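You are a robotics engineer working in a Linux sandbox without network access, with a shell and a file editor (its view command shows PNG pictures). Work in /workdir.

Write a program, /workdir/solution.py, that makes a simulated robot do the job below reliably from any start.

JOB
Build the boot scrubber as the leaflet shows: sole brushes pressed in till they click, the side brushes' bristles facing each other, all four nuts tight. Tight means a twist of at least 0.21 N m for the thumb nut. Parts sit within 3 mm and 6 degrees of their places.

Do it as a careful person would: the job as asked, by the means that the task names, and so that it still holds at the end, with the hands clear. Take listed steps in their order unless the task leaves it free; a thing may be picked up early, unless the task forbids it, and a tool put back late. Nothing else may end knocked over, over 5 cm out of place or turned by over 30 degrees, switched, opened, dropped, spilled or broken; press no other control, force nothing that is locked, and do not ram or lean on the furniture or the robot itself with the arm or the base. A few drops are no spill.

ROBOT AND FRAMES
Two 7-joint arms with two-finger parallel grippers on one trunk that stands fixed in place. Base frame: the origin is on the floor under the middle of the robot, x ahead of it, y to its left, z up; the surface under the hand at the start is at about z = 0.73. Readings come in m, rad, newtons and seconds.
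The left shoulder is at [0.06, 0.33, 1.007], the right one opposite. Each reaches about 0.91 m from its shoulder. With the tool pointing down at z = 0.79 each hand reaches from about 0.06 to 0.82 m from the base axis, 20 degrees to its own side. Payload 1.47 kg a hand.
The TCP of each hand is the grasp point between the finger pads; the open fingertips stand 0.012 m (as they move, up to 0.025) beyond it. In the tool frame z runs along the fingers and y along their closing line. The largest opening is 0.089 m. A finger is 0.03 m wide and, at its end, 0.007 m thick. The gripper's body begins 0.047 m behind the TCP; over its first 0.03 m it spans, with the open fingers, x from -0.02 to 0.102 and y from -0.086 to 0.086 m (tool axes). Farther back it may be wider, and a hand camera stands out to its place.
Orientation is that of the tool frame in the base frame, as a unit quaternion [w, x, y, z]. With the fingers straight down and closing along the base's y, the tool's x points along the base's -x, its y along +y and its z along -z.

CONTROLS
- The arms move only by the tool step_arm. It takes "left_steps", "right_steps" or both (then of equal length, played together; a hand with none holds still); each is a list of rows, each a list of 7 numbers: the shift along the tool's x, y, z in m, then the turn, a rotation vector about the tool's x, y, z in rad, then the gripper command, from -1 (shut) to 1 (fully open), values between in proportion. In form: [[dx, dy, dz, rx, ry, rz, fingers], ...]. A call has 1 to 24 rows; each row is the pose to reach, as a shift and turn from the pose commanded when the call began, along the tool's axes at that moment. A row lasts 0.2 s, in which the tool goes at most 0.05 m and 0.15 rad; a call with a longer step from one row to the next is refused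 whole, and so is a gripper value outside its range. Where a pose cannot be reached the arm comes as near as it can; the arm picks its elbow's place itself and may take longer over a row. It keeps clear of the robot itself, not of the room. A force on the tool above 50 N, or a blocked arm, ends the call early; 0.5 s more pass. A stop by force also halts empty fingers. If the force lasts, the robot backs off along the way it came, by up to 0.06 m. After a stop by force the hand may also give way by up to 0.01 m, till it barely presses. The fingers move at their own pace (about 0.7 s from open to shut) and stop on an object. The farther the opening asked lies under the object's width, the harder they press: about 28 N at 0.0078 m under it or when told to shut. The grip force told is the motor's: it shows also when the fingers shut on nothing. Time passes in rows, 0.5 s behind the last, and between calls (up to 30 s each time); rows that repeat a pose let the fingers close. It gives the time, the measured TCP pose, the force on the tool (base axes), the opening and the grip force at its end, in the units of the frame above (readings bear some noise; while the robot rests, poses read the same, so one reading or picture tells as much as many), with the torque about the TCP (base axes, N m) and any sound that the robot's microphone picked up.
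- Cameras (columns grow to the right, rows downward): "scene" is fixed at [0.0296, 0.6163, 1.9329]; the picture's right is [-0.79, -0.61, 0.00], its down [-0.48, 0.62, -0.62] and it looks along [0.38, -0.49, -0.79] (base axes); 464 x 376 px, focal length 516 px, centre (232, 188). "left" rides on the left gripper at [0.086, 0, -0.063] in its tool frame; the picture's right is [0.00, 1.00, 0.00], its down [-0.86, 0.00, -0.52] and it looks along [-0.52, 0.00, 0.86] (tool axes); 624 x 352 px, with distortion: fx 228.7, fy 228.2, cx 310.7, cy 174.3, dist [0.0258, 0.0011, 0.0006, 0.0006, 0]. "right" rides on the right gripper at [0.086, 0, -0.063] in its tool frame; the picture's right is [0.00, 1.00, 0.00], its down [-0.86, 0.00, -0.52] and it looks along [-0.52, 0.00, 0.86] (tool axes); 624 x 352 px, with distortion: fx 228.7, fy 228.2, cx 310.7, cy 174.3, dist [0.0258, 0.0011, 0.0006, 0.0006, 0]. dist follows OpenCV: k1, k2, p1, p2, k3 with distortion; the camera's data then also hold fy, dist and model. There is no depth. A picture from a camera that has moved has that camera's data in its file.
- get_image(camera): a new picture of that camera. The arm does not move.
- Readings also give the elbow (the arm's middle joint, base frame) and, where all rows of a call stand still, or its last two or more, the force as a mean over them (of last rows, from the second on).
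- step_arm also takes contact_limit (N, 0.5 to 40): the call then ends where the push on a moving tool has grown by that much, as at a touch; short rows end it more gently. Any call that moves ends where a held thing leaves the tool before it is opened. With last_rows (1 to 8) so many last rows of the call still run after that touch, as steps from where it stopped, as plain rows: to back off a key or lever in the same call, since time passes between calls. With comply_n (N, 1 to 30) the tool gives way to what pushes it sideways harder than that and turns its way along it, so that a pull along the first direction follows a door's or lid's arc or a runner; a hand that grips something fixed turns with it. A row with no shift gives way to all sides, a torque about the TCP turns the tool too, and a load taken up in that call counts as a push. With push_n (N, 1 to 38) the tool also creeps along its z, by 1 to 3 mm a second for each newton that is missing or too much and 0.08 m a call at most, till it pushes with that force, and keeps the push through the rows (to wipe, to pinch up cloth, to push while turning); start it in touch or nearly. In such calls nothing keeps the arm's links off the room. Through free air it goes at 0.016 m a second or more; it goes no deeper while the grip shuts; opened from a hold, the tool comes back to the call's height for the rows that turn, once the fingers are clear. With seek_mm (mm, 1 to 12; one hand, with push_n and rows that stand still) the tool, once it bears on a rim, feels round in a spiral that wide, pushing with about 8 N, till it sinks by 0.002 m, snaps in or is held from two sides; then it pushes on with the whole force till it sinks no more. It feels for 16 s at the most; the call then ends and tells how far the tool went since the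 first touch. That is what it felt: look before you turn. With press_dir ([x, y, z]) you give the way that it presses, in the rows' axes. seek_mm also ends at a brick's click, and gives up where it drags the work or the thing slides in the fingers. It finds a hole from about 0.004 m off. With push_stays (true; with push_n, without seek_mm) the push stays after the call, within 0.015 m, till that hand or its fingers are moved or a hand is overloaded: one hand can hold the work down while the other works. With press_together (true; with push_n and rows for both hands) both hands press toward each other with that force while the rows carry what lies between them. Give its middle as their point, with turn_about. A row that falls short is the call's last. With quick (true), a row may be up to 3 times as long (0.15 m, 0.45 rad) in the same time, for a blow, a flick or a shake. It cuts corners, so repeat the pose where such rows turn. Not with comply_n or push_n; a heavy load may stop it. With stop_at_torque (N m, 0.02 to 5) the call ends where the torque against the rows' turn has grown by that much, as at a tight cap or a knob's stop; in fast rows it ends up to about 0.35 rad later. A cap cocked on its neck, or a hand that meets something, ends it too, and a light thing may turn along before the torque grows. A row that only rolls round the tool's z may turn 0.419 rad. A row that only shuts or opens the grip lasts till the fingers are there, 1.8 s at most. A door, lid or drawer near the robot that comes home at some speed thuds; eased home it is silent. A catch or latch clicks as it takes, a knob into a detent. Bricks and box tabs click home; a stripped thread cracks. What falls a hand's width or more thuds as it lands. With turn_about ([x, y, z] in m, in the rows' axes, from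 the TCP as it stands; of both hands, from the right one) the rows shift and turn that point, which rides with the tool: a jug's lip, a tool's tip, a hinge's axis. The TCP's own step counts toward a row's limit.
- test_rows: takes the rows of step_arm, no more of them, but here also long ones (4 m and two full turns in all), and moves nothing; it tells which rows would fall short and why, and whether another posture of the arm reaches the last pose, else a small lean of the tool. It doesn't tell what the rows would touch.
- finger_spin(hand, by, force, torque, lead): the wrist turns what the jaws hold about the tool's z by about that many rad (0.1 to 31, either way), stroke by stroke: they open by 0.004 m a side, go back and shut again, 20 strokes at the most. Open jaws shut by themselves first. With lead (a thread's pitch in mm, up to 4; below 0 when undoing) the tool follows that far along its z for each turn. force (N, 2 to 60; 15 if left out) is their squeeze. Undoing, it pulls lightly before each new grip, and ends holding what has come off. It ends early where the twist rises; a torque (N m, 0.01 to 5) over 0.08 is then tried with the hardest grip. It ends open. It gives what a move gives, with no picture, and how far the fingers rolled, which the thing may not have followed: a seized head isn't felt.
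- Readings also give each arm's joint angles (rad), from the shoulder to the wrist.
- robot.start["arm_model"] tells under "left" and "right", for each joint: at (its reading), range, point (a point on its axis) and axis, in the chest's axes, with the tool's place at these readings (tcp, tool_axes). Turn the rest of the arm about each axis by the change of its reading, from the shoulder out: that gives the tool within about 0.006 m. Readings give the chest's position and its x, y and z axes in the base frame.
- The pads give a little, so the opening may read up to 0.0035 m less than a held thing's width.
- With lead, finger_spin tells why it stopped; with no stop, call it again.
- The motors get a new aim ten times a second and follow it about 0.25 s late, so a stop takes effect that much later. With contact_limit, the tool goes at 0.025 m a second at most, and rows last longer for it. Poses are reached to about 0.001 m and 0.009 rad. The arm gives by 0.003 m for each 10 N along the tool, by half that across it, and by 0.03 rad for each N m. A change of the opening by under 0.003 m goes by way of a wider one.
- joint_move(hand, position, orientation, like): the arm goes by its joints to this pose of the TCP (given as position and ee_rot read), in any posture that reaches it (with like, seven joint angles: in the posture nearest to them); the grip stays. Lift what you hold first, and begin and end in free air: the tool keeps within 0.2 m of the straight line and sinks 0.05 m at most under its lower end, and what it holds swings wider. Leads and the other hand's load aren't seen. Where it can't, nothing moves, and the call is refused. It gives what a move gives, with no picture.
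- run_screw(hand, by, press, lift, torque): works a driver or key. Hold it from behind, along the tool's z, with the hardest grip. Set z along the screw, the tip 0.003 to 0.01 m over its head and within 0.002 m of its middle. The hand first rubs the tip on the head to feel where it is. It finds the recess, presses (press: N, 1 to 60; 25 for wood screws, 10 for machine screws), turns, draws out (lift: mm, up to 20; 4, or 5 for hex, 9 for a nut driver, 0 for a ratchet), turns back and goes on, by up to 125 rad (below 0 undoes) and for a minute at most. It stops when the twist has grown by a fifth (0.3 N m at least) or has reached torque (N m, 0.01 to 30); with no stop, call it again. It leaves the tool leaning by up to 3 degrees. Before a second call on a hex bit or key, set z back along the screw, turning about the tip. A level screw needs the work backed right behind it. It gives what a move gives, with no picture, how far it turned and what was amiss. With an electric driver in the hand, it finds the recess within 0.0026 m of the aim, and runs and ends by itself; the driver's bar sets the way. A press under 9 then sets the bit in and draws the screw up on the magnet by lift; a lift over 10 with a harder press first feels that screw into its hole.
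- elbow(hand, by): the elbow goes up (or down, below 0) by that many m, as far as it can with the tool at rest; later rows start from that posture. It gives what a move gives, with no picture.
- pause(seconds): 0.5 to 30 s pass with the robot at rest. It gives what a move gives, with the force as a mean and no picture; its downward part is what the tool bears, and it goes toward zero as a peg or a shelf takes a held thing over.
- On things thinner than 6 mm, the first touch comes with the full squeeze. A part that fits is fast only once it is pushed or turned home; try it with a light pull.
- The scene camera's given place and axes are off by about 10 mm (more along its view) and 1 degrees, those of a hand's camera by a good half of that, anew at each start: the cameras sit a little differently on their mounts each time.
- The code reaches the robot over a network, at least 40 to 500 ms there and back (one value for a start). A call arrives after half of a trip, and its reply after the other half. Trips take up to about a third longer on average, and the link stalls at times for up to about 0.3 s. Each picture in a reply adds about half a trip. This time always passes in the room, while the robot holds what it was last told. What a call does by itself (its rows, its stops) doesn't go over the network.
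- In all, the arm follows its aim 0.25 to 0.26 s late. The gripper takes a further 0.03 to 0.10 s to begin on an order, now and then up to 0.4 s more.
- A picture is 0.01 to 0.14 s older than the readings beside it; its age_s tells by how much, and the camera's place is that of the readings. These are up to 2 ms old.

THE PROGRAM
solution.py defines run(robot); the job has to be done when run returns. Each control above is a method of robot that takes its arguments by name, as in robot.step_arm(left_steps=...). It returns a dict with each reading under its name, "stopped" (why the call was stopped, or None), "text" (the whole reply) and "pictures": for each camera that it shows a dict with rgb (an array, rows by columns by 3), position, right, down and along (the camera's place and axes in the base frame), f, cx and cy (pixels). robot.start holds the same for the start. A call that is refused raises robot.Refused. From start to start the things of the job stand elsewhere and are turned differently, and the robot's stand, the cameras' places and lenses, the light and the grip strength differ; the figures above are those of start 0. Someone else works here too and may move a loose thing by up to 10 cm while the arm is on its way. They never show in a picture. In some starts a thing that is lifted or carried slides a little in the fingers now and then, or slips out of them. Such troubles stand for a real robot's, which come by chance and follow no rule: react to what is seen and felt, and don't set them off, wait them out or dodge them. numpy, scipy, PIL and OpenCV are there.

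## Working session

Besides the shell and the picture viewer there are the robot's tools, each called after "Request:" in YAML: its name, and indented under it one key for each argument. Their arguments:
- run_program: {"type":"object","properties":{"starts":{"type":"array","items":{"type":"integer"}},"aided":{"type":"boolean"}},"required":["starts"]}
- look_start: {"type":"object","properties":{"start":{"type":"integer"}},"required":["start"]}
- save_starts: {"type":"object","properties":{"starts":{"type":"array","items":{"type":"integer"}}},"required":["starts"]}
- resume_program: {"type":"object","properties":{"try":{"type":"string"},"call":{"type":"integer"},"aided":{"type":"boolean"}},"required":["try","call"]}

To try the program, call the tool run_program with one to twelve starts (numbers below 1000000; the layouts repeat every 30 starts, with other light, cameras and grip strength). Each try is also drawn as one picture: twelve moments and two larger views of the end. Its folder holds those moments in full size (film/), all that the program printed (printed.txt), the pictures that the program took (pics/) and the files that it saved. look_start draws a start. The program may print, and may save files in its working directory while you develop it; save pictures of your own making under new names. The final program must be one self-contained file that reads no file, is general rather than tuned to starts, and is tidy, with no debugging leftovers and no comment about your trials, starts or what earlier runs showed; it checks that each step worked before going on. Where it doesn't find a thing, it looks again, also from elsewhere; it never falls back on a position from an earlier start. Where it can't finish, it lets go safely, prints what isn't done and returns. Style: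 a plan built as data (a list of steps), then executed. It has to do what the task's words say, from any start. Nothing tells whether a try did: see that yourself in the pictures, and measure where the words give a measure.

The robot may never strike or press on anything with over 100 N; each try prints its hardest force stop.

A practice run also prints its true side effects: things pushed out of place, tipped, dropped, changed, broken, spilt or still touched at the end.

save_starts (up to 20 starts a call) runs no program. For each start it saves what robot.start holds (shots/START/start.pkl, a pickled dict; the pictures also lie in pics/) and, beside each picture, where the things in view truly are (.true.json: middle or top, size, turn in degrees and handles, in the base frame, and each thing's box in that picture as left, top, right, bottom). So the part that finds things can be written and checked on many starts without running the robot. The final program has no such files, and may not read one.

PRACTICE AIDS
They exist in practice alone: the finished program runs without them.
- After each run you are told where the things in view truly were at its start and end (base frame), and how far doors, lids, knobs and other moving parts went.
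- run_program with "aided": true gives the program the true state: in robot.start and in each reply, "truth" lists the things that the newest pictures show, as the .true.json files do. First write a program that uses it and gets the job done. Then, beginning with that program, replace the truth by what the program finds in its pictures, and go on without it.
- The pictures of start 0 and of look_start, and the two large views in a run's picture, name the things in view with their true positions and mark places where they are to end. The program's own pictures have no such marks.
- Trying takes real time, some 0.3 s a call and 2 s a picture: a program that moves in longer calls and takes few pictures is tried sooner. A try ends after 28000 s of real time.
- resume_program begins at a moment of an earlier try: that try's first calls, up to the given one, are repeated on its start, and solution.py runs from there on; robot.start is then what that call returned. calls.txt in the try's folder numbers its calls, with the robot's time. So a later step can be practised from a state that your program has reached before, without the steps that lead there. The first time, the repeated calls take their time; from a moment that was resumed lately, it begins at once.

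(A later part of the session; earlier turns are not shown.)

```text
truly, at the end (base frame, m): spacer sleeve middle [0.31, 0.143, 0.764], turned 51.0 degrees; spacer sleeve middle [0.621, 0.179, 0.764], turned 36.0 degrees; spacer sleeve middle [0.366, 0.163, 0.764], turned -87.0 degrees; spacer sleeve middle [0.331, 0.056, 0.764], turned -150.0 degrees; side brush middle [0.582, -0.241, 0.762], turned -169.0 degrees; mud bar middle [0.638, 0.002, 0.767], turned -52.0 degrees; side brush middle [0.49, -0.139, 0.776], turned 90.0 degrees; mud bar middle [0.396, -0.004, 0.776], turned 90.0 degrees; sole brush middle [0.453, -0.005, 0.772], turned 90.0 degrees; sole brush middle [0.506, 0.103, 0.774], turned 143.0 degrees; sole brush middle [0.577, -0.005, 0.772], turned -90.0 degrees; thumb nut middle [0.332, -0.121, 0.75], turned -118.0 degrees; thumb nut middle [0.466, -0.192, 0.75], turned 16.0 degrees; thumb nut middle [0.335, -0.202, 0.75], turned 103.0 degrees; thumb nut middle [0.355, -0.48, 0.738], turned 111.0 degrees; boot scrubber base middle [0.515, -0.005, 0.796], turned -90.0 degrees
Setback with the sole brush in the far pocket: the sole brush is not where it was seen.
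drop sole brush call 78
Setback with the sole brush in the far pocket: dropped.
DONE 0 call 129
drop mud bar call 145
Setback with the mud bar in the near slot: dropped.
drop mud bar call 188
Setback with the mud bar in the near slot: dropped.
DONE 3 call 240
drop side brush call 251
Setback with the left side brush on its studs: dropped.
drop side brush call 293
Setback with the left side brush on its studs: dropped.
Setback with the left side brush on its studs: the side brush met something on its way and may have slid.
Setback with the left side brush on its studs: the side brush met something on its way and may have slid.
FAILED 9 call 421
drop sole brush call 431
Setback with the sole brush in the near pocket: dropped.
DONE 1 call 483
drop mud bar call 496
Setback with the mud bar in the far slot: dropped.
Setback with the mud bar in the far slot: the fingers did not close on the mud bar.
Setback with the mud bar in the far slot: the fingers did not close on the mud bar.
drop mud bar call 616
Setback with the mud bar in the far slot: dropped.
Setback with the mud bar in the far slot: the mud bar has its chamfered edge on the other side.
FAILED 4 call 653
drop side brush call 664
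Setback with the right side brush on its studs: dropped.
CAP
clock 1752.0 wall 4713

start 86: the program ran to its end; ended at 1751 s after 565 calls; force stops 1, the hardest at 50 N; side effects: none; picture: runs/015_start86/film.png
truly, at the start (base frame, m): spacer sleeve middle [0.655, 0.111, 0.764], turned -149.0 degrees; spacer sleeve middle [0.332, -0.015, 0.764], turned -83.0 degrees; spacer sleeve middle [0.474, 0.126, 0.764], turned -78.0 degrees; spacer sleeve middle [0.285, 0.387, 0.752], turned -74.0 degrees; side brush middle [0.548, -0.335, 0.762], turned 0.0 degrees; mud bar middle [0.41, -0.355, 0.766], turned -90.0 degrees; side brush middle [0.634, -0.335, 0.762], turned 0.0 degrees; mud bar middle [0.48, -0.355, 0.766], turned -90.0 degrees; sole brush middle [0.567, 0.128, 0.762], turned -174.0 degrees; sole brush middle [0.515, 0.225, 0.762], turned -90.0 degrees; sole brush middle [0.6, 0.225, 0.762], turned -90.0 degrees; thumb nut middle [0.509, -0.207, 0.75], turned -67.0 degrees; thumb nut middle [0.315, -0.373, 0.75], turned -15.0 degrees; thumb nut middle [0.333, -0.514, 0.738], turned -17.0 degrees; thumb nut middle [0.376, -0.418, 0.75], turned -88.0 degrees; boot scrubber leaflet middle [0.823, -0.092, 0.863], turned -82.0 degrees
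truly, at the end (base frame, m): spacer sleeve middle [0.655, 0.111, 0.764], turned -149.0 degrees; spacer sleeve middle [0.332, -0.015, 0.764], turned -83.0 degrees; spacer sleeve middle [0.474, 0.126, 0.764], turned -78.0 degrees; spacer sleeve middle [0.285, 0.387, 0.752], turned -74.0 degrees; side brush middle [0.499, -0.162, 0.779], turned -3.0 degrees; mud bar middle [0.428, -0.053, 0.762], turned -90.0 degrees; side brush middle [0.446, 0.246, 0.762], turned 0.0 degrees; mud bar middle [0.462, -0.349, 0.759], turned -69.0 degrees; sole brush middle [0.567, 0.128, 0.762], turned -174.0 degrees; sole brush middle [0.577, -0.055, 0.772], turned 90.0 degrees; sole brush middle [0.6, 0.225, 0.762], turned -90.0 degrees; thumb nut middle [0.315, -0.373, 0.75], turned -15.0 degrees; thumb nut middle [0.333, -0.514, 0.738], turned -17.0 degrees; thumb nut middle [0.376, -0.418, 0.75], turned -88.0 degrees; blue work board middle [0.48, -0.055, 0.743], turned -90.0 degrees; boot scrubber base middle [0.515, -0.055, 0.796], turned -90.0 degrees
drop sole brush call 52
Setback with the sole brush in the far pocket: dropped.
DONE 0 call 101
drop mud bar call 118
Setback with the mud bar in the near slot: dropped.
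drop mud bar call 160
Setback with the mud bar in the near slot: dropped.
Setback with the mud bar in the near slot: the mud bar has its chamfered edge on the other side.
Setback with the mud bar in the near slot: the fingers did not close on the mud bar.
Setback with the mud bar in the near slot: the mud bar has its chamfered edge on the other side.
FAILED 3 call 254
drop side brush call 265
Setback with the left side brush on its studs: dropped.
drop side brush call 306
Setback with the left side brush on its studs: dropped.
Setback with the left side brush on its studs: the side brush does not go in.
Setback with the left side brush on its studs: the side brush does not go in.
Setback with the left side brush on its studs: the side brush does not go in.
FAILED 9 call 558
CAP
clock 1751.1 wall 3836

start 89: the program ran to its end; ended at 1599 s after 630 calls; force stops 0; side effects: scrub sole1 is still touched; picture: runs/015_start89/film.png
truly, at the start (base frame, m): spacer sleeve middle [0.287, 0.096, 0.752], turned 111.0 degrees; spacer sleeve middle [0.517, 0.186, 0.764], turned 175.0 degrees; spacer sleeve middle [0.282, 0.404, 0.752], turned -174.0 degrees; spacer sleeve middle [0.427, 0.162, 0.764], turned -62.0 degrees; side brush middle [0.548, -0.285, 0.762], turned 0.0 degrees; mud bar middle [0.41, -0.305, 0.766], turned -90.0 degrees; side brush middle [0.631, -0.312, 0.762], turned -6.0 degrees; mud bar middle [0.48, -0.305, 0.766], turned -90.0 degrees; sole brush middle [0.43, 0.275, 0.762], turned -90.0 degrees; sole brush middle [0.515, 0.275, 0.762], turned -90.0 degrees; sole brush middle [0.6, 0.275, 0.762], turned -90.0 degrees; thumb nut middle [0.403, -0.195, 0.75], turned -98.0 degrees; thumb nut middle [0.326, -0.13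, 0.75], turned 117.0 degrees; thumb nut middle [0.28, -0.417, 0.738], turned 114.0 degrees; thumb nut middle [0.285, -0.253, 0.744], turned 61.0 degrees; boot scrubber base middle [0.515, -0.005, 0.796], turned -90.0 degrees
truly, at the end (base frame, m): spacer sleeve middle [0.287, 0.096, 0.752], turned 111.0 degrees; spacer sleeve middle [0.517, 0.186, 0.764], turned 175.0 degrees; spacer sleeve middle [0.282, 0.404, 0.752], turned -174.0 degrees; spacer sleeve middle [0.427, 0.162, 0.764], turned -62.0 degrees; side brush middle [0.587, -0.246, 0.762], turned 0.0 degrees; mud bar middle [0.395, -0.006, 0.776], turned 90.0 degrees; side brush middle [0.55, -0.033, 0.782], turned 90.0 degrees; mud bar middle [0.41, -0.091, 0.776], turned 90.0 degrees; sole brush middle [0.452, 0.235, 0.762], turned 180.0 degrees; sole brush middle [0.299, 0.375, 1.226], turned 90.0 degrees; sole brush middle [0.341, -0.006, 0.762], turned 90.0 degrees; thumb nut middle [0.403, -0.195, 0.75], turned -98.0 degrees; thumb nut middle [0.326, -0.13, 0.75], turned 117.0 degrees; thumb nut middle [0.28, -0.417, 0.738], turned 114.0 degrees; thumb nut middle [0.285, -0.253, 0.744], turned 61.0 degrees
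on its way.
Setback with the mud bar in the far slot: the left hand fell short on its way.
FAILED 4 call 565
Setback with the right side brush on its studs: the left hand fell short on its way.
Setback with the right side brush on its studs: the left hand fell short on its way.
Setback with the right side brush on its studs: the left hand fell short on its way.
Setback with the right side brush on its studs: the left hand fell short on its way.
Setback with the right side brush on its studs: the left hand fell short on its way.
Setback with the right side brush on its studs: the left hand fell short on its way.
Setback with the right side brush on its studs: the left hand fell short on its way.
Setback with the right side brush on its studs: the left hand fell short on its way.
Setback with the right side brush on its studs: the left hand fell short on its way.
FAILED 10 call 585
Setback with the sole brush in the near pocket: the left hand fell short on its way.
Setback with the sole brush in the near pocket: the left hand fell short on its way.
Setback with the sole brush in the near pocket: the left hand fell short on its way.
Setback with the sole brush in the near pocket: the left hand fell short on its way.
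Setback with the sole brush in the near pocket: the left hand fell short on its way.
Setback with the sole brush in the near pocket: the left hand fell short on its way.
Setback with the sole brush in the near pocket: the left hand fell short on its way.
Setback with the sole brush in the near pocket: the left hand fell short on its way.
Setback with the sole brush in the near pocket: the left hand fell short on its way.
FAILED 1 call 605
Setback with the sole brush in the middle pocket: the left hand fell short on its way.
Setback with the sole brush in the middle pocket: the left hand fell short on its way.
Setback with the sole brush in the middle pocket: the left hand fell short on its way.
Setback with the sole brush in the middle pocket: the left hand fell short on its way.
Setback with the sole brush in the middle pocket: the left hand fell short on its way.
Setback with the sole brush in the middle pocket: the left hand fell short on its way.
Setback with the sole brush in the middle pocket: the left hand fell short on its way.
Setback with the sole brush in the middle pocket: the left hand fell short on its way.
Setback with the sole brush in the middle pocket: the left hand fell short on its way.
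FAILED 2 call 625
clock 1598.8 wall 4634
```

```bash
cd /workdir; ls; wc src/*; cat src/s1_geometry.py src/s2_vision.py
```

```text
ba0.py
build.py
cal0.pkl
cal0.py
cl.py
col0.py
core.py
crops.py
dump.py
e1.py
e2.py
e3.py
e4.py
ed.py
fake.py
geo.py
hd.py
ins.py
lib0.py
lib1.py
mk_hand.py
mont.py
ni.py
ni1.py
ni2.py
off.py
pic.py
pics
pv.py
rep.py
runs
sb.py
shots
show.py
slips.py
solution.py
src
src_v1
src_v2
src_v3
stalls.py
start0
t1.py
t10.py
t11.py
t12.py
t13.py
t14.py
t5.py
t6.py
t7.py
t8.py
t9.py
t_bar.py
t_bar2.py
t_cal.py
t_cal2.py
t_cover.py
t_grip.py
t_hand.py
t_init.py
t_leaf.py
t_leaf2.py
t_leaf3.py
t_off.py
t_parts.py
t_plan.py
t_reg.py
t_reg2.py
t_reg3.py
t_reg4.py
t_route.py
t_seat.py
t_side.py
t_top.py
t_top2.py
t_z.py
tr.py
truth.py
v
    26    215   1463 src/dev_collect.py
    31    175   1396 src/dev_drill.py
    48    303   2512 src/dev_exp.py
     4     12    130 src/dev_nospin.py
     7     37    276 src/dev_onespin.py
    64    370   3338 src/dev_rec.py
     1      6     43 src/dev_short.py
    47    364   2670 src/dev_topple.py
   382   2007  16009 src/s1_geometry.py
   265   1618  13516 src/s2_vision.py
   213   1141  10192 src/s3_arm.py
   263   1544  12291 src/s4_parts.py
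   318   2094  16635 src/s5_plan.py
   561   3168  28496 src/s6_work.py
  2230  13054 108967 total
"""Builds the boot scrubber in the order of its leaflet.

Both hand cameras are first calibrated on the scrubber's base. The loose parts are then found by
their colours and fitted with edge models. PLAN lists the fifteen fittings; for each one a part,
an arm and a grasp are chosen, and every step is checked by sight or by feel before the next.
"""
import contextlib
import functools
import itertools
from dataclasses import dataclass

import cv2
import numpy as np
from scipy import ndimage
from scipy.spatial.transform import Rotation


class Setback(Exception):
    """Something did not go as planned; the table is looked over again and the step retried."""


class Refusal(Setback):
    """The robot refused a call, and nothing has moved."""


# ------------------------------------------------------------------------------------ poses

X, Y, Z = np.eye(3)


def turn(vector):
    return cv2.Rodrigues(np.asarray(vector, float))[0]


def turn_of(matrix):
    return Rotation.from_matrix(matrix[:3, :3]).as_rotvec()


def pose(position=(0, 0, 0), rotation=np.eye(3)):
    frame = np.eye(4)
    frame[:3, :3], frame[:3, 3] = rotation, position
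    return frame


def spin(vector):
    return pose(rotation=turn(vector))


def inverse(frame):
    return pose(-frame[:3, :3].T @ frame[:3, 3], frame[:3, :3].T)


def carry(frame, points):
    return np.asarray(points) @ frame[:3, :3].T + frame[:3, 3]


def shifted(frame, shift):
    return pose(shift) @ frame


def twisted(frame, twist, centre):
    """The frame turned about a point by twist[3:] and shifted by twist[:3]."""
    return pose(centre + twist[:3]) @ spin(twist[3:]) @ pose(-centre) @ frame


def between(first, second, share):
    step = inverse(first) @ second
    return first @ pose(share * step[:3, 3], turn(share * turn_of(step)))


def downward(yaw, pitch=0.0):
    """Tool orientation with the fingers down; a positive pitch lifts the camera."""
    return turn(yaw * Z) @ turn(pitch * Y) @ np.diag([-1.0, 1.0, -1.0])


def length(vectors):
    return np.linalg.norm(vectors, axis=-1)


def unit(vectors):
    return vectors / np.maximum(length(vectors), 1e-12)[..., None]


def angle(first, second):
    return float(np.arccos(np.clip(first @ second, -1, 1)))


def ramp(values, low, high):
    return np.clip((values - low) / (high - low), 0, 1)


# ----------------------------------------------------------------------------------- solids

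class Solids:
    """A bundle of boxes and cylinders, for clearances and for lines of sight."""

    def __init__(self, frames=(), halves=(), rounds=()):
        self.frames = np.reshape(frames, (-1, 4, 4))
        self.halves = np.reshape(halves, (-1, 3))
        self.rounds = np.array(rounds, bool)

    def __add__(self, other):
        return Solids(np.r_[self.frames, other.frames], np.r_[self.halves, other.halves],
                      np.r_[self.rounds, other.rounds])

    def at(self, frame):
        return Solids(frame @ self.frames, self.halves, self.rounds)

    def grown(self, margin):
        return Solids(self.frames, self.halves + margin, self.rounds)

    def _local(self, points):
        return (points[None] - self.frames[:, None, :3, 3]) @ self.frames[:, :3, :3]

    def _distances(self, points):
        local = self._local(points)
        over = np.abs(local) - self.halves[:, None]
        radial = np.hypot(local[self.rounds, :, 0], local[self.rounds, :, 1])
        over[self.rounds, :, 0] = radial - self.halves[self.rounds, :1]
        over[self.rounds, :, 1] = -1
        return length(np.maximum(over, 0)) + np.minimum(over.max(2), 0)

    def near(self, point, radius):
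        keep = self._distances(np.array([point]))[:, 0] < radius
        return Solids(self.frames[keep], self.halves[keep], self.rounds[keep])

    def distance(self, points):
        """Signed distance of each point from the nearest solid."""
        return self._distances(points).min(0, initial=1.0)

    def hide(self, eye, points):
        """Which points cannot be seen from the eye."""
        origin = self._local(eye[None])
        ray = self._local(points) - origin + 1e-12
        first, second = (self.halves[:, None] - origin) / ray, (-self.halves[:, None] - origin) / ray
        enter, leave = np.minimum(first, second).max(2), np.maximum(first, second).min(2)
        origin, ray = origin[self.rounds, :, :2], ray[self.rounds, :, :2]
        nearest = np.clip(-(origin * ray).sum(2) / (ray * ray).sum(2), enter[self.rounds], leave[self.rounds])
        hit = (enter < leave) & (enter > 0) & (enter < 1)
        hit[self.rounds] &= length(origin + np.minimum(nearest, 1)[..., None] * ray) < self.halves[self.rounds, :1]
        return hit.any(0)

    def skin(self, spacing):
        """Points that cover the surfaces."""
        clouds = []
        for frame, half, is_round in zip(self.frames, self.halves, self.rounds):
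            axes = [np.linspace(-1, 1, 1 + int(np.ceil(2 * h / spacing))) for h in half]
            cloud = np.stack(np.meshgrid(*axes), -1).reshape(-1, 3)
            cloud = cloud[np.abs(cloud).max(1) == 1]
            if is_round:
                cloud[:, :2] = unit(cloud[:, :2]) * np.abs(cloud[:, :2]).max(1)[:, None]
            clouds.append(carry(frame, cloud * half))
        return np.concatenate(clouds)


def box(xs, ys, zs):
    spans = np.array([xs, ys, zs], float)
    return Solids(pose(spans.mean(1)), np.ptp(spans, axis=1) / 2, [False])


def cylinder(radius, zs, x=0.0, y=0.0):
    return Solids(pose([x, y, np.mean(zs)]), [radius, radius, np.ptp(zs) / 2], [True])


def beam(first, second, across, width, thickness):
    """A box from one point to another, `width` wide in the direction `across`."""
    first, second = np.array(first, float), np.array(second, float)
    along = unit(second - first)
    across = unit(across - along * (across @ along))
    frame = pose((first + second) / 2, np.c_[across, np.cross(along, across), along])
    return Solids(frame, [width / 2, thickness / 2, length(second - first) / 2], [False])


def bundle(solids):
    return sum(solids, Solids())


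def clearance(solids, points):
    return solids.distance(points).min()


def span(half, middle=0.0):
    return middle - half, middle + half


# ------------------------------------------------------------------------------ edge models

# Weights of red, green and blue whose sum is higher inside an outline than outside it;
# a 1 at the end asks for the hue alone, whatever the shade. ANY takes every change of colour.
ANY = (0, 0, 0, 0)
BRIGHT, DARK, GREEN = (0.5, 0, 0.5, 0), (-0.3, -0.4, -0.3, 0), (0, 1, -1, 0)
WOOD, WOOD_HUE = (1, 0, -1, 0), (1, 0, -1, 1)
RED, RED_HUE, BRASS_HUE = (1, 0, 0, 0), (1, -1, 0, 1), (-1, 1, 0, 1)


def rectangle(xs, ys):
    (left, right), (low, high) = sorted(xs), sorted(ys)
    return np.array([[left, low], [right, low], [right, high], [left, high]])


def circle(radius, x=0.0, y=0.0):
    sides = 24 if radius > 0.006 else 16
    angles = np.arange(sides) * 2 * np.pi / sides
    return np.c_[np.cos(angles), np.sin(angles)] * radius / np.cos(np.pi / sides) + [x, y]


def edge(first, second, out, faces, colour, weight, crease=False):
    """Rows of: point, tangent, outward direction, both face normals, colour, weight, crease."""
    count = max(1, round(length(second - first) / 0.004))
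    rest = np.r_[unit(second - first), unit(out), faces[0], faces[1], colour, weight, crease]
    return [np.r_[first + (second - first) * (k + 0.5) / count, rest] for k in range(count)]


def sides_of(corners, z):
    corners = np.c_[corners, np.full(len(corners), z)]
    return [(a, b, np.cross(unit(b - a), Z)) for a, b in zip(corners, np.roll(corners, -1, 0))]


def face(corners, z, facing, colour, weight=1.0):
    """The outline of a flat patch that faces up (1) or down (-1)."""
    return [row for a, b, out in sides_of(corners, z)
            for row in edge(a, b, out, (facing * Z, 0 * Z), colour, weight)]


def prism(corners, zs, colour, weight=1.0, crease=False, ends=True):
    """A prism's edges, which count on its silhouette, or as creases between a lit and a shaded face.

    Without `ends` the silhouette is that of its sides alone.
    """
    sides, rise, rows = sides_of(corners, zs[0]), (zs[1] - zs[0]) * Z, []
    for (a, b, out), (_, _, beyond) in zip(sides, sides[1:] + sides[:1]):
        rows += edge(a, b, ends * out - Z, (out, ends * -Z), colour, weight, crease)
        rows += edge(a + rise, b + rise, ends * out + Z, (out, ends * Z), colour, weight, crease)
        rows += edge(b, b + rise, out + beyond, (out, beyond), colour, weight, crease)
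    return rows


def turned(rows, frame):
    rows = np.array(rows)
    vectors = rows[:, 3:15].reshape(-1, 4, 3) @ frame[:3, :3].T
    return list(np.c_[carry(frame, rows[:, :3]), vectors.reshape(-1, 12), rows[:, 15:]])


# ------------------------------------------------------------------------------ the gripper

OPEN = 0.0889
CAMERA_TILT = np.arcsin(0.5175)
CAMERA = pose([0.086, 0, -0.0632], turn(-CAMERA_TILT * Y) @ turn(np.pi / 2 * Z))
HAND = bundle([
    box(span(0.028), span(0.053), (-0.078, -0.047)), box(span(0.037), span(0.054), (-0.16, -0.078)),
    box((-0.058, -0.03), span(0.015), (-0.125, -0.077)), cylinder(0.05, (-0.29, -0.16)),
    beam([0.083, 0, -0.069], [0.101, 0, -0.094], Y, 0.03, 0.026),
    beam([0.09, 0, -0.089], [0.037, 0, -0.121], Y, 0.016, 0.012)])
HAND_SKIN = HAND.skin(0.014)


def fingertip(gap):
    """How far the fingertips stand beyond the TCP; they swing on a link."""
    return np.sqrt(0.055 ** 2 - (gap / 2 - 0.0081) ** 2) - 0.030


def fingers(gap):
    half, tip = gap / 2, fingertip(gap)
    knee = [0, np.interp(half, [0, 0.018, 0.0445], [0.047, 0.063, 0.080]),
            np.interp(half, [0, 0.018, 0.0445], [-0.041, -0.048, -0.060])]
    finger = bundle([
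        box(span(0.016), (half, half + 0.007), (tip - 0.009, tip)),
        box(span(0.016), (half, half + 0.0135), (tip - 0.042, tip - 0.008)),
        beam([0, half + 0.008, tip - 0.042], [0, 0.02 + 0.35 * (half - 0.008), -0.05], X, 0.028, 0.013),
        beam([0, half + 0.009, tip - 0.048], knee, X, 0.014, 0.014),
        beam(knee, [0, 0.05, -0.085], X, 0.014, 0.016)])
    return finger + finger.at(spin(np.pi * Z))


@functools.cache
def finger_skin_of(millimetres):
    return fingers(millimetres / 1000).skin(0.0065)


def finger_skin(gap):
    return finger_skin_of(round(1000 * gap))


# ------------------------------------------------------------------------------ the station
# Its frame lies on the floor under the middle of the scrubber's base.

TABLE = 0.730
BOARD = TABLE + 0.012
PLATE = BOARD + 0.010
STUD_TOP = PLATE + 0.099
BOARD_SPAN = (-0.215, 0.145), span(0.44)
PLATE_SPAN = span(0.135), span(0.12)
POCKETS = (-0.062, 0.0, 0.062)
SLOTS = (-0.12, 0.12)
STUDS = [(x, y) for y in (0.092, -0.092) for x in (0.065, -0.065)]


def bracket(x, y, inner, wall, reach):
    """The three walls of a U that opens toward the middle of the base."""
    end, outer = y + np.sign(y) * wall, inner + wall
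    return [((x - outer, x + outer), (y, end))] + [
        ((x + side * inner, x + side * outer), (y - np.sign(y) * reach, y)) for side in (-1, 1)]


POCKET_WALLS = [w for x in POCKETS for y in span(0.0605) for w in bracket(x, y, 0.0185, 0.003, 0.030)]
SLOT_WALLS = [w for x in SLOTS for y in span(0.0705) for w in bracket(x, y, 0.0035, 0.004, 0.020)]
POCKET_TOP, SLOT_TOP = PLATE + 0.0075, PLATE + 0.0195
BASE_EDGES = np.array(
    [row for w in POCKET_WALLS for row in face(rectangle(*w), POCKET_TOP, 1, BRIGHT)]
    + [row for w in SLOT_WALLS for row in face(rectangle(*w), SLOT_TOP, 1, BRIGHT)]
    + prism(rectangle(*PLATE_SPAN), (BOARD, PLATE), GREEN, 0.3))
STUD_SOLIDS = bundle(cylinder(0.004, (PLATE, STUD_TOP), x, y) for x, y in STUDS)
FLOORS = bundle([box((-0.25, 0.6), (-0.62, 0.8), (TABLE - 0.04, TABLE)),
                 box(*BOARD_SPAN, (TABLE, BOARD)), box(*PLATE_SPAN, (BOARD, PLATE))])
FITTINGS = bundle(
    [box(*w, (PLATE, POCKET_TOP)) for w in POCKET_WALLS] + [box(*w, (PLATE, SLOT_TOP)) for w in SLOT_WALLS]
    + [box(BOARD_SPAN[0], span(0.006, y), (BOARD, BOARD + 0.014)) for y in span(0.434)]
    + [box(span(0.011, x), span(0.017, y), (BOARD, BOARD + 0.014))
       for x in (-0.105, -0.035) for y in span(0.062, -0.30)]
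    + [cylinder(0.004, (BOARD, BOARD + 0.014), -0.17, y) for y in (0.205, 0.265, 0.325, 0.385)])
WALLS = bundle([box((-0.8, 0.8), (-0.9, -0.605), (TABLE, 1.8)), box(span(0.35), (-0.62, -0.55), (0.995, 1.065)),
                box((0.56, 0.8), span(0.9), (TABLE, 1.8))])
LEAFLET_WIDTH, LEAFLET_LEAN = 0.424, 0.48
LEAFLET = box((-0.008, 0.16), span(LEAFLET_WIDTH / 2 + 0.008), (0, 0.31))
TRUNK = bundle([box((-0.2, 0.16), span(0.45), (0.6, 0.75))]
               + [cylinder(0.115, (0.75, 1.08), 0.06, y) for y in span(0.33)])


# -------------------------------------------------------------------------------- the parts
# A part's frame lies in the middle of its underside, x along it and z up, as it is fitted.

@dataclass(eq=False)
class Kind:
    name: str
    count: int
    solids: Solids
    edges: list
    middle: tuple
    is_round: bool = False
    close_edges: list = None  # for the close view of the part between the fingers
    lying_edges: list = None  # for a polished part on its side, where other faces catch the light

    def __post_init__(self):
        self.close_edges, self.lying_edges = (np.array(own or self.edges) for own in (self.close_edges, self.lying_edges))
        self.edges, self.middle = np.array(self.edges), np.array(self.middle)
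        self.skin = self.solids.skin(0.006)


def both_ends(corners, height, colour, weight=1.0):
    return face(corners, height, 1, colour, weight) + face(corners, 0, -1, colour, weight)


SOLE = Kind('sole brush', 3,
            box(span(0.06), span(0.018), (0, 0.018)) + box(span(0.057), span(0.016), (0.018, 0.04)),
< truncated lines 451-459 >
...), 0.047, 1, BRIGHT) + BAR_OUTLINE,
           (0, 0, 0.024), close_edges=face(rectangle(span(0.07), span(0.003)), 0.046, 1, BRIGHT),
           lying_edges=BAR_OUTLINE)
SLEEVE = Kind('sleeve', 4, cylinder(0.01, (0, 0.045)),
              both_ends(circle(0.0098), 0.045, BRIGHT) + both_ends(circle(0.0041), 0.045, DARK),
              (0, 0, 0.0225), True, lying_edges=prism(circle(0.0093), (0.0003, 0.0447), BRIGHT, ends=False))
SIDE_BLOCK = box(span(0.095), span(0.013), (0, 0.04))
SIDE = Kind('side brush', 2, SIDE_BLOCK + box(span(0.086), (0.013, 0.038), (0.003, 0.037)),
            prism(rectangle(span(0.095), span(0.0132)), (0.0007, 0.04), WOOD)
            + prism(rectangle(span(0.0952), span(0.0134)), (0, 0.04), WOOD, 0.5, crease=True)
            + [row for x in span(0.065) for row in both_ends(circle(0.0045, x), 0.04, DARK, 2)]
            + prism(rectangle(span(0.087), (0.013, 0.038)), (0.005, 0.035), DARK, 0.2),
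            (0, 0.0125, 0.02))
NUT = Kind('thumb nut', 4, cylinder(0.0075, (0, 0.005)) + cylinder(0.015, (0.005, 0.016)),
           prism(circle(0.0146), (0.0062, 0.0148), RED_HUE)
           + prism(circle(0.0146), (0.0062, 0.0148), RED, 0.5, crease=True)
           + face(circle(0.0071), 0.016, 1, BRASS_HUE) + both_ends(circle(0.0038), 0.016, DARK)
           + prism(circle(0.0075), (0, 0.005), BRASS_HUE, 0.5),
           (0, 0, 0.008), True)
KINDS = (SOLE, BAR, SLEEVE, SIDE, NUT)


# ----------------------------------------------------------------------------------- vision

BOARD_BLUE = np.array([88, 108, 136], np.float32)
ZOOM = 4


def finer(grid):
    return cv2.resize(grid.astype(np.float32), None, fx=ZOOM, fy=ZOOM)


class View:
    """A picture from a hand's camera, with what the robot itself hides in it."""

    def __init__(self, arm, picture, robot_solids):
        self.arm, self.raw, self.blockers = arm, np.asarray(picture['rgb'], np.float32), robot_solids
        axes = Rotation.from_matrix(np.c_[picture['right'], picture['down'], picture['along']]).as_matrix()
        self.stated = pose(picture['position'], axes) @ inverse(CAMERA)
        self.offset = arm.pose[:3, 3] - self.stated[:3, 3]
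        self.focal = np.array([picture['f'], picture['fy']])
        self.centre = np.array([picture['cx'], picture['cy']]) - 0.5
        self.lens = picture['dist']

    @property
    def tool(self):
        return pose(self.arm.bias[:3]) @ self.stated @ pose(self.arm.bias[3:])

    @property
    def camera(self):
        return self.tool @ self.arm.mount

    def project(self, points):
        """Pixels of the points, and whether each lies within the picture."""
        local = carry(inverse(self.camera), points)
        x, y = np.moveaxis(local[..., :2] / np.maximum(local[..., 2:], 1e-3), -1, 0)
        k1, k2, p1, p2, _ = self.lens
        square = x * x + y * y
        radial = 1 + square * (k1 + k2 * square)
        bent = np.stack([x * radial + 2 * p1 * x * y + p2 * (square + 2 * x * x),
                         y * radial + 2 * p2 * x * y + p1 * (square + 2 * y * y)], -1)
        pixels = np.clip(bent * self.focal + self.centre, -1e4, 1e4)
        inside = (local[..., 2] > 0.015) & ((pixels > 2) & (pixels < np.array(self.raw.shape[1::-1]) - 3)).all(-1)
        return pixels, inside

    def colours(self, pixels):
        return cv2.remap(self.raw, pixels.astype(np.float32), None, cv2.INTER_LINEAR,
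                         borderMode=cv2.BORDER_REPLICATE) * self.arm.gain

    def from_above(self, grid):
        """The picture laid on a grid of points, made finer by ZOOM, and how much each cell counts."""
        pixels, seen = self.project(grid)
        eye = self.camera[:3, 3]
        seen[seen] = ~self.blockers.grown(0.003).hide(eye, grid[seen])
        weight = cv2.erode((seen * ramp(length(grid - eye), 0.6, 0.4)).astype(np.float32), np.ones((3, 3)))
        return self.colours(finer(pixels)), finer(weight)

    def match(self, edges, frame, reach, own=Solids(), others=Solids()):
        """Seeks the model's visible edges in the picture, `reach` metres to either side.

        Returns the edge points, the pixels that each moves across its edge per metre, the offsets
        found in pixels (nan where there is no edge) and the weights.
        """
        eye = self.camera[:3, 3]
        points = carry(frame, edges[:, :3])
        tangent, out, first, second = np.moveaxis(edges[:, 3:15].reshape(-1, 4, 3) @ frame[:3, :3].T, 1, 0)
        sight = unit(eye - points)
        front, back = (first * sight).sum(1), (second * sight).sum(1)
        pixels, inside = self.project(points)
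        crease, lighter = edges[:, 20] > 0, first[:, 2] - second[:, 2]
        shows = np.where(crease, (np.minimum(front, back) > 0.2) & (np.abs(lighter) > 0.6),
                         np.where(second.any(1), front * back < 0, front > 0.2))
        index = np.flatnonzero(inside & shows)
        outside = points[index] + 0.0015 * out[index] + 0.002 * sight[index]
        out = np.where(crease[:, None], (second - first) * lighter[:, None], out)
        index = index[~(self.blockers.grown(0.0015) + others + own.at(frame).grown(-0.0005)).hide(eye, outside)]
        if not len(index):
            return np.zeros((0, 3)), np.zeros((0, 3)), np.zeros(0), np.zeros(0)
        points, pixels = points[index], pixels[index]
        rates = np.stack([self.project(points + 1e-4 * axis)[0] - pixels for axis in np.eye(3)], -1) / 1e-4
        along = np.einsum('nij,nj->ni', rates, tangent[index])
        normal = unit(along[:, ::-1] * [1, -1])
        normal *= np.sign(np.einsum('ni,nij,nj->n', normal, rates, out[index]))[:, None]
        rates = np.einsum('ni,nij->nj', normal, rates)

        spread = np.clip(reach * length(rates), 1.5, 14)
        steps = np.arange(-np.ceil(spread.max()) - 3, np.ceil(spread.max()) + 3.1, 0.5)
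        colours = self.colours(pixels[:, None] + steps[None, :, None] * normal[:, None])
        profile = (colours * edges[index, None, 15:18]).sum(2) * (350 / (colours.sum(2) + 60)) ** edges[index, 18:19]
        drop = -5 * ndimage.gaussian_filter1d(profile, 1.4, axis=1, order=1)
        is_any = ~edges[index, 15:18].any(1)
        drop[is_any] = 4 * length(ndimage.gaussian_filter1d(colours[is_any], 1.4, axis=1, order=1))
        peaks = (drop > np.roll(drop, 1, 1)) & (drop >= np.roll(drop, -1, 1)) & (np.abs(steps) <= spread[:, None])
        merit = np.where(peaks, drop * np.exp(-0.7 * (steps / spread[:, None]) ** 2), 0)
        rows, best = np.arange(len(index)), np.clip(merit.argmax(1), 1, len(steps) - 2)
        before, top, after = (drop[rows, best + k] for k in (-1, 0, 1))
        offsets = steps[best] + 0.25 * (before - after) / np.minimum(before - 2 * top + after, -1e-6)
        offsets[(merit[rows, best] <= 0) | (top < 11)] = np.nan
        weights = edges[index, 19] * np.minimum(length(along) / 500, 1)
        return points, rates, offsets, weights


def twist_rates(points, rates, centre):
    return np.c_[rates, np.cross(points - centre, rates)]


def robust_step(jacobian, offsets, weights, scale, stiffness, pull):
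    """A least-squares step that ignores outliers and is drawn toward `pull` by `stiffness`."""
    found = ~np.isnan(offsets)
    jacobian, offsets, weights = jacobian[found], offsets[found], weights[found]
    step = np.zeros(len(pull))
    for _ in range(4):
        trust = weights / (1 + ((offsets - jacobian @ step) / scale) ** 2)
        weighted = jacobian.T * trust
        step = np.linalg.solve(weighted @ jacobian + stiffness, weighted @ offsets + stiffness @ pull)
    return step


def stiffness_of(spreads, axes=np.eye(3)):
    """How firmly a pose is known: three shifts and three turns along the given axes."""
    both = np.kron(np.eye(2), axes)
    return both @ np.diag(np.array(spreads, float) ** -2) @ both.T


def agreement(offsets, weights):
    """The share of the expected edges that the pictures show, and how many were expected."""
    close = np.nan_to_num(np.exp(-0.5 * (offsets / 0.8) ** 2))
    return float(close @ weights / (weights.sum() + 2)), float(weights.sum())


def fit(views, edges, frame, centre, stiffness, reaches, own=Solids(), others=Solids()):
    """Moves a model onto its edges in the pictures. Returns its pose, agreement and evidence."""
    start = frame

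    def matches(reach):
        return [np.concatenate(column) for column in zip(*(v.match(edges, frame, reach, own, others) for v in views))]

    for reach in reaches:
        points, rates, offsets, weights = matches(reach)
        middle = carry(frame, centre)
        pull = np.r_[carry(start, centre) - middle, turn_of(start[:3, :3] @ frame[:3, :3].T)]
        step = robust_step(twist_rates(points, rates, middle), offsets, weights, max(0.5, 350 * reach), stiffness, pull)
        frame = twisted(frame, step, middle)
    return (frame, *agreement(*matches(0.002)[2:]))


def level_grid(frame, xs, ys, z, pitch):
    x, y = np.meshgrid(*(np.mean(ends) + pitch * np.arange(-count, count + 1) for ends in (xs, ys)
                         for count in [round(np.ptp(ends) / pitch / 2)]), indexing='ij')
    return carry(frame, np.stack([x, y, np.full(x.shape, z)], -1))


def channels(rgb):
    return (*np.moveaxis(rgb, -1, 0), rgb.sum(-1) + 30)


def is_green(rgb):
    red, green, blue, total = channels(rgb)
    return ramp((green - red) / total, 0.05, 0.09) * ramp((green - blue) / total, 0.0, 0.04)


def white_balance(views):
    """The gains that give the work board its usual blue."""
    pixels = np.concatenate([view.raw.reshape(-1, 3) for view in views])
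    red, green, blue = pixels.T
    board = (blue > 1.12 * green) & (blue > 1.3 * red) & (blue > 50)
    return BOARD_BLUE / np.median(pixels[board], 0) if board.sum() > 2000 else np.ones(3, np.float32)


def consensus(views, grid, test):
    """For each cell of the finer grid, the share of the pictures in which it passes a colour test."""
    votes, count = 0, 0
    for view in views:
        rgb, weight = view.from_above(grid)
        if weight.any():
            votes, count = votes + test(rgb) * weight, count + weight
    return votes / np.maximum(count, 0.5) + np.zeros_like(finer(grid)[..., 0])


def stencil(solids, yaw, reach, pitch):
    """A filter that averages over the footprint of some solids."""
    points = level_grid(spin(-yaw * Z), span(reach), span(reach), 0, pitch)
    inside = ramp(solids.distance(points.reshape(-1, 3)), pitch / 2, -pitch / 2).reshape(points.shape[:2])
    return (inside / inside.sum()).astype(np.float32)


def best_match(picture, grid, filters):
    """For each cell the best score among filters for several yaws, and that yaw's frames."""
    scores = np.stack([cv2.filter2D(picture, -1, kernel, borderType=cv2.BORDER_CONSTANT) for kernel in filters.values()])
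    cells, yaws = finer(grid), np.array(list(filters))[scores.argmax(0)]
    return scores.max(0), lambda index: pose(cells[index], turn(yaws[index] * Z))


def peak(score):
    return np.unravel_index(score.argmax(), score.shape)


def find_plate(views):
    """The station's frame, roughly, from the base's green plate; None if that is not in view."""
    pitch, plate = 0.004, box(*PLATE_SPAN, span(1))
    grid = level_grid(np.eye(4), (0.1, 1.0), span(0.6), PLATE, ZOOM * pitch)
    score, frame = best_match(consensus(views, grid, lambda rgb: is_green(rgb) - 0.4), grid,
                              {yaw: stencil(plate, yaw, 0.19, pitch) for yaw in np.linspace(-0.4, 0.4, 21)})
    return shifted(frame(peak(score)), -PLATE * Z) if score.max() > 0.2 else None


@functools.cache
def bracket_stencils(pitch):
    walls = bundle(box(*wall, span(1)) for wall in POCKET_WALLS)
    return {yaw: stencil(walls, yaw, 0.09, pitch) for yaw in np.linspace(-0.06, 0.06, 7)}


def find_brackets(view, station):
    """How well the base's bright brackets can be matched in one picture, and the station's frame for that."""
    pitch = 0.001
    grid = level_grid(np.eye(4), span(0.12), span(0.104), POCKET_TOP, ZOOM * pitch)
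    rgb, weight = view.from_above(carry(station, grid))
    white = rgb.min(2)
    score, frame = best_match(np.clip(white - cv2.GaussianBlur(white, (0, 0), 4), -40, 40) * weight, grid,
                              bracket_stencils(pitch))
    score[length(finer(grid)[..., :2]) > 0.03] = -np.inf
    return score.max(), station @ shifted(frame(peak(score)), -POCKET_TOP * Z)


def adjust(arm, views, guesses, station, mount, reach, scale, firmness):
    """One joint step for the station's frame and the camera, which is near `mount`. Returns the new frame."""
    blocks = []
    for view, guess in zip(views, guesses):
        points, rates, offsets, weights = view.match(BASE_EDGES, guess, reach, others=STUD_SOLIDS.at(guess))
        offsets = offsets + (rates * (points - carry(station @ inverse(guess), points))).sum(1)
        own_axes = np.kron(np.eye(2), view.camera[:3, :3])
        blocks.append((np.c_[twist_rates(points, rates, station[:3, 3]),
                             -twist_rates(points, rates, view.camera[:3, 3]) @ own_axes], offsets, weights))
    stiffness = firmness * np.diag(np.array([1, 1, 1e-6, 1e-6, 1e-6, 1] + [0.005] * 3 + [0.007] * 3) ** -2.0)
    drift = inverse(arm.mount) @ mount
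    step = robust_step(*map(np.concatenate, zip(*blocks)), scale, stiffness,
                       np.r_[np.zeros(6), drift[:3, 3], turn_of(drift)])
    arm.mount = arm.mount @ pose(step[6:9], turn(step[9:]))
    return twisted(station, step[:6], station[:3, 3])


def bias_of(views):
    """By how much the arm's readings differ from its camera's: one shift in the room, one in the hand."""
    rates = np.concatenate([np.c_[np.eye(3), view.stated[:3, :3]] for view in views])
    return np.linalg.solve(rates.T @ rates + 0.05 * np.eye(6), rates.T @ np.ravel([view.offset for view in views]))


def calibrate(arm, close_views, other_views, station):
    """Fits the camera's mount and the station's frame together. Returns the frame."""
    arm.gain, arm.bias, trials = white_balance(close_views), bias_of(close_views + other_views), []
    for depth in np.linspace(-0.024, 0.024, 9):
        arm.mount = CAMERA @ pose(depth * Z)
        scores, guesses = zip(*(find_brackets(view, station) for view in close_views))
        trials.append((sum(scores), arm.mount, guesses))
    _, mount, guesses = max(trials, key=lambda trial: trial[0])
    arm.mount = mount
    station = pose(np.median([guess[:3, 3] for guess in guesses], 0),
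                   turn(np.median([turn_of(guess) for guess in guesses], 0)))
    station = adjust(arm, close_views, guesses, station, mount, 0.003, 5, 100)
    for reach in (0.003, 0.002):
        station = adjust(arm, close_views, [station] * len(close_views), station, mount, reach, 1.5, 100)
    views = close_views + other_views
    for reach in (0.003, 0.003, 0.002, 0.0015, 0.001):
        station = adjust(arm, views, [station] * len(views), station, mount, reach, 400 * reach, 3)
    return station
```

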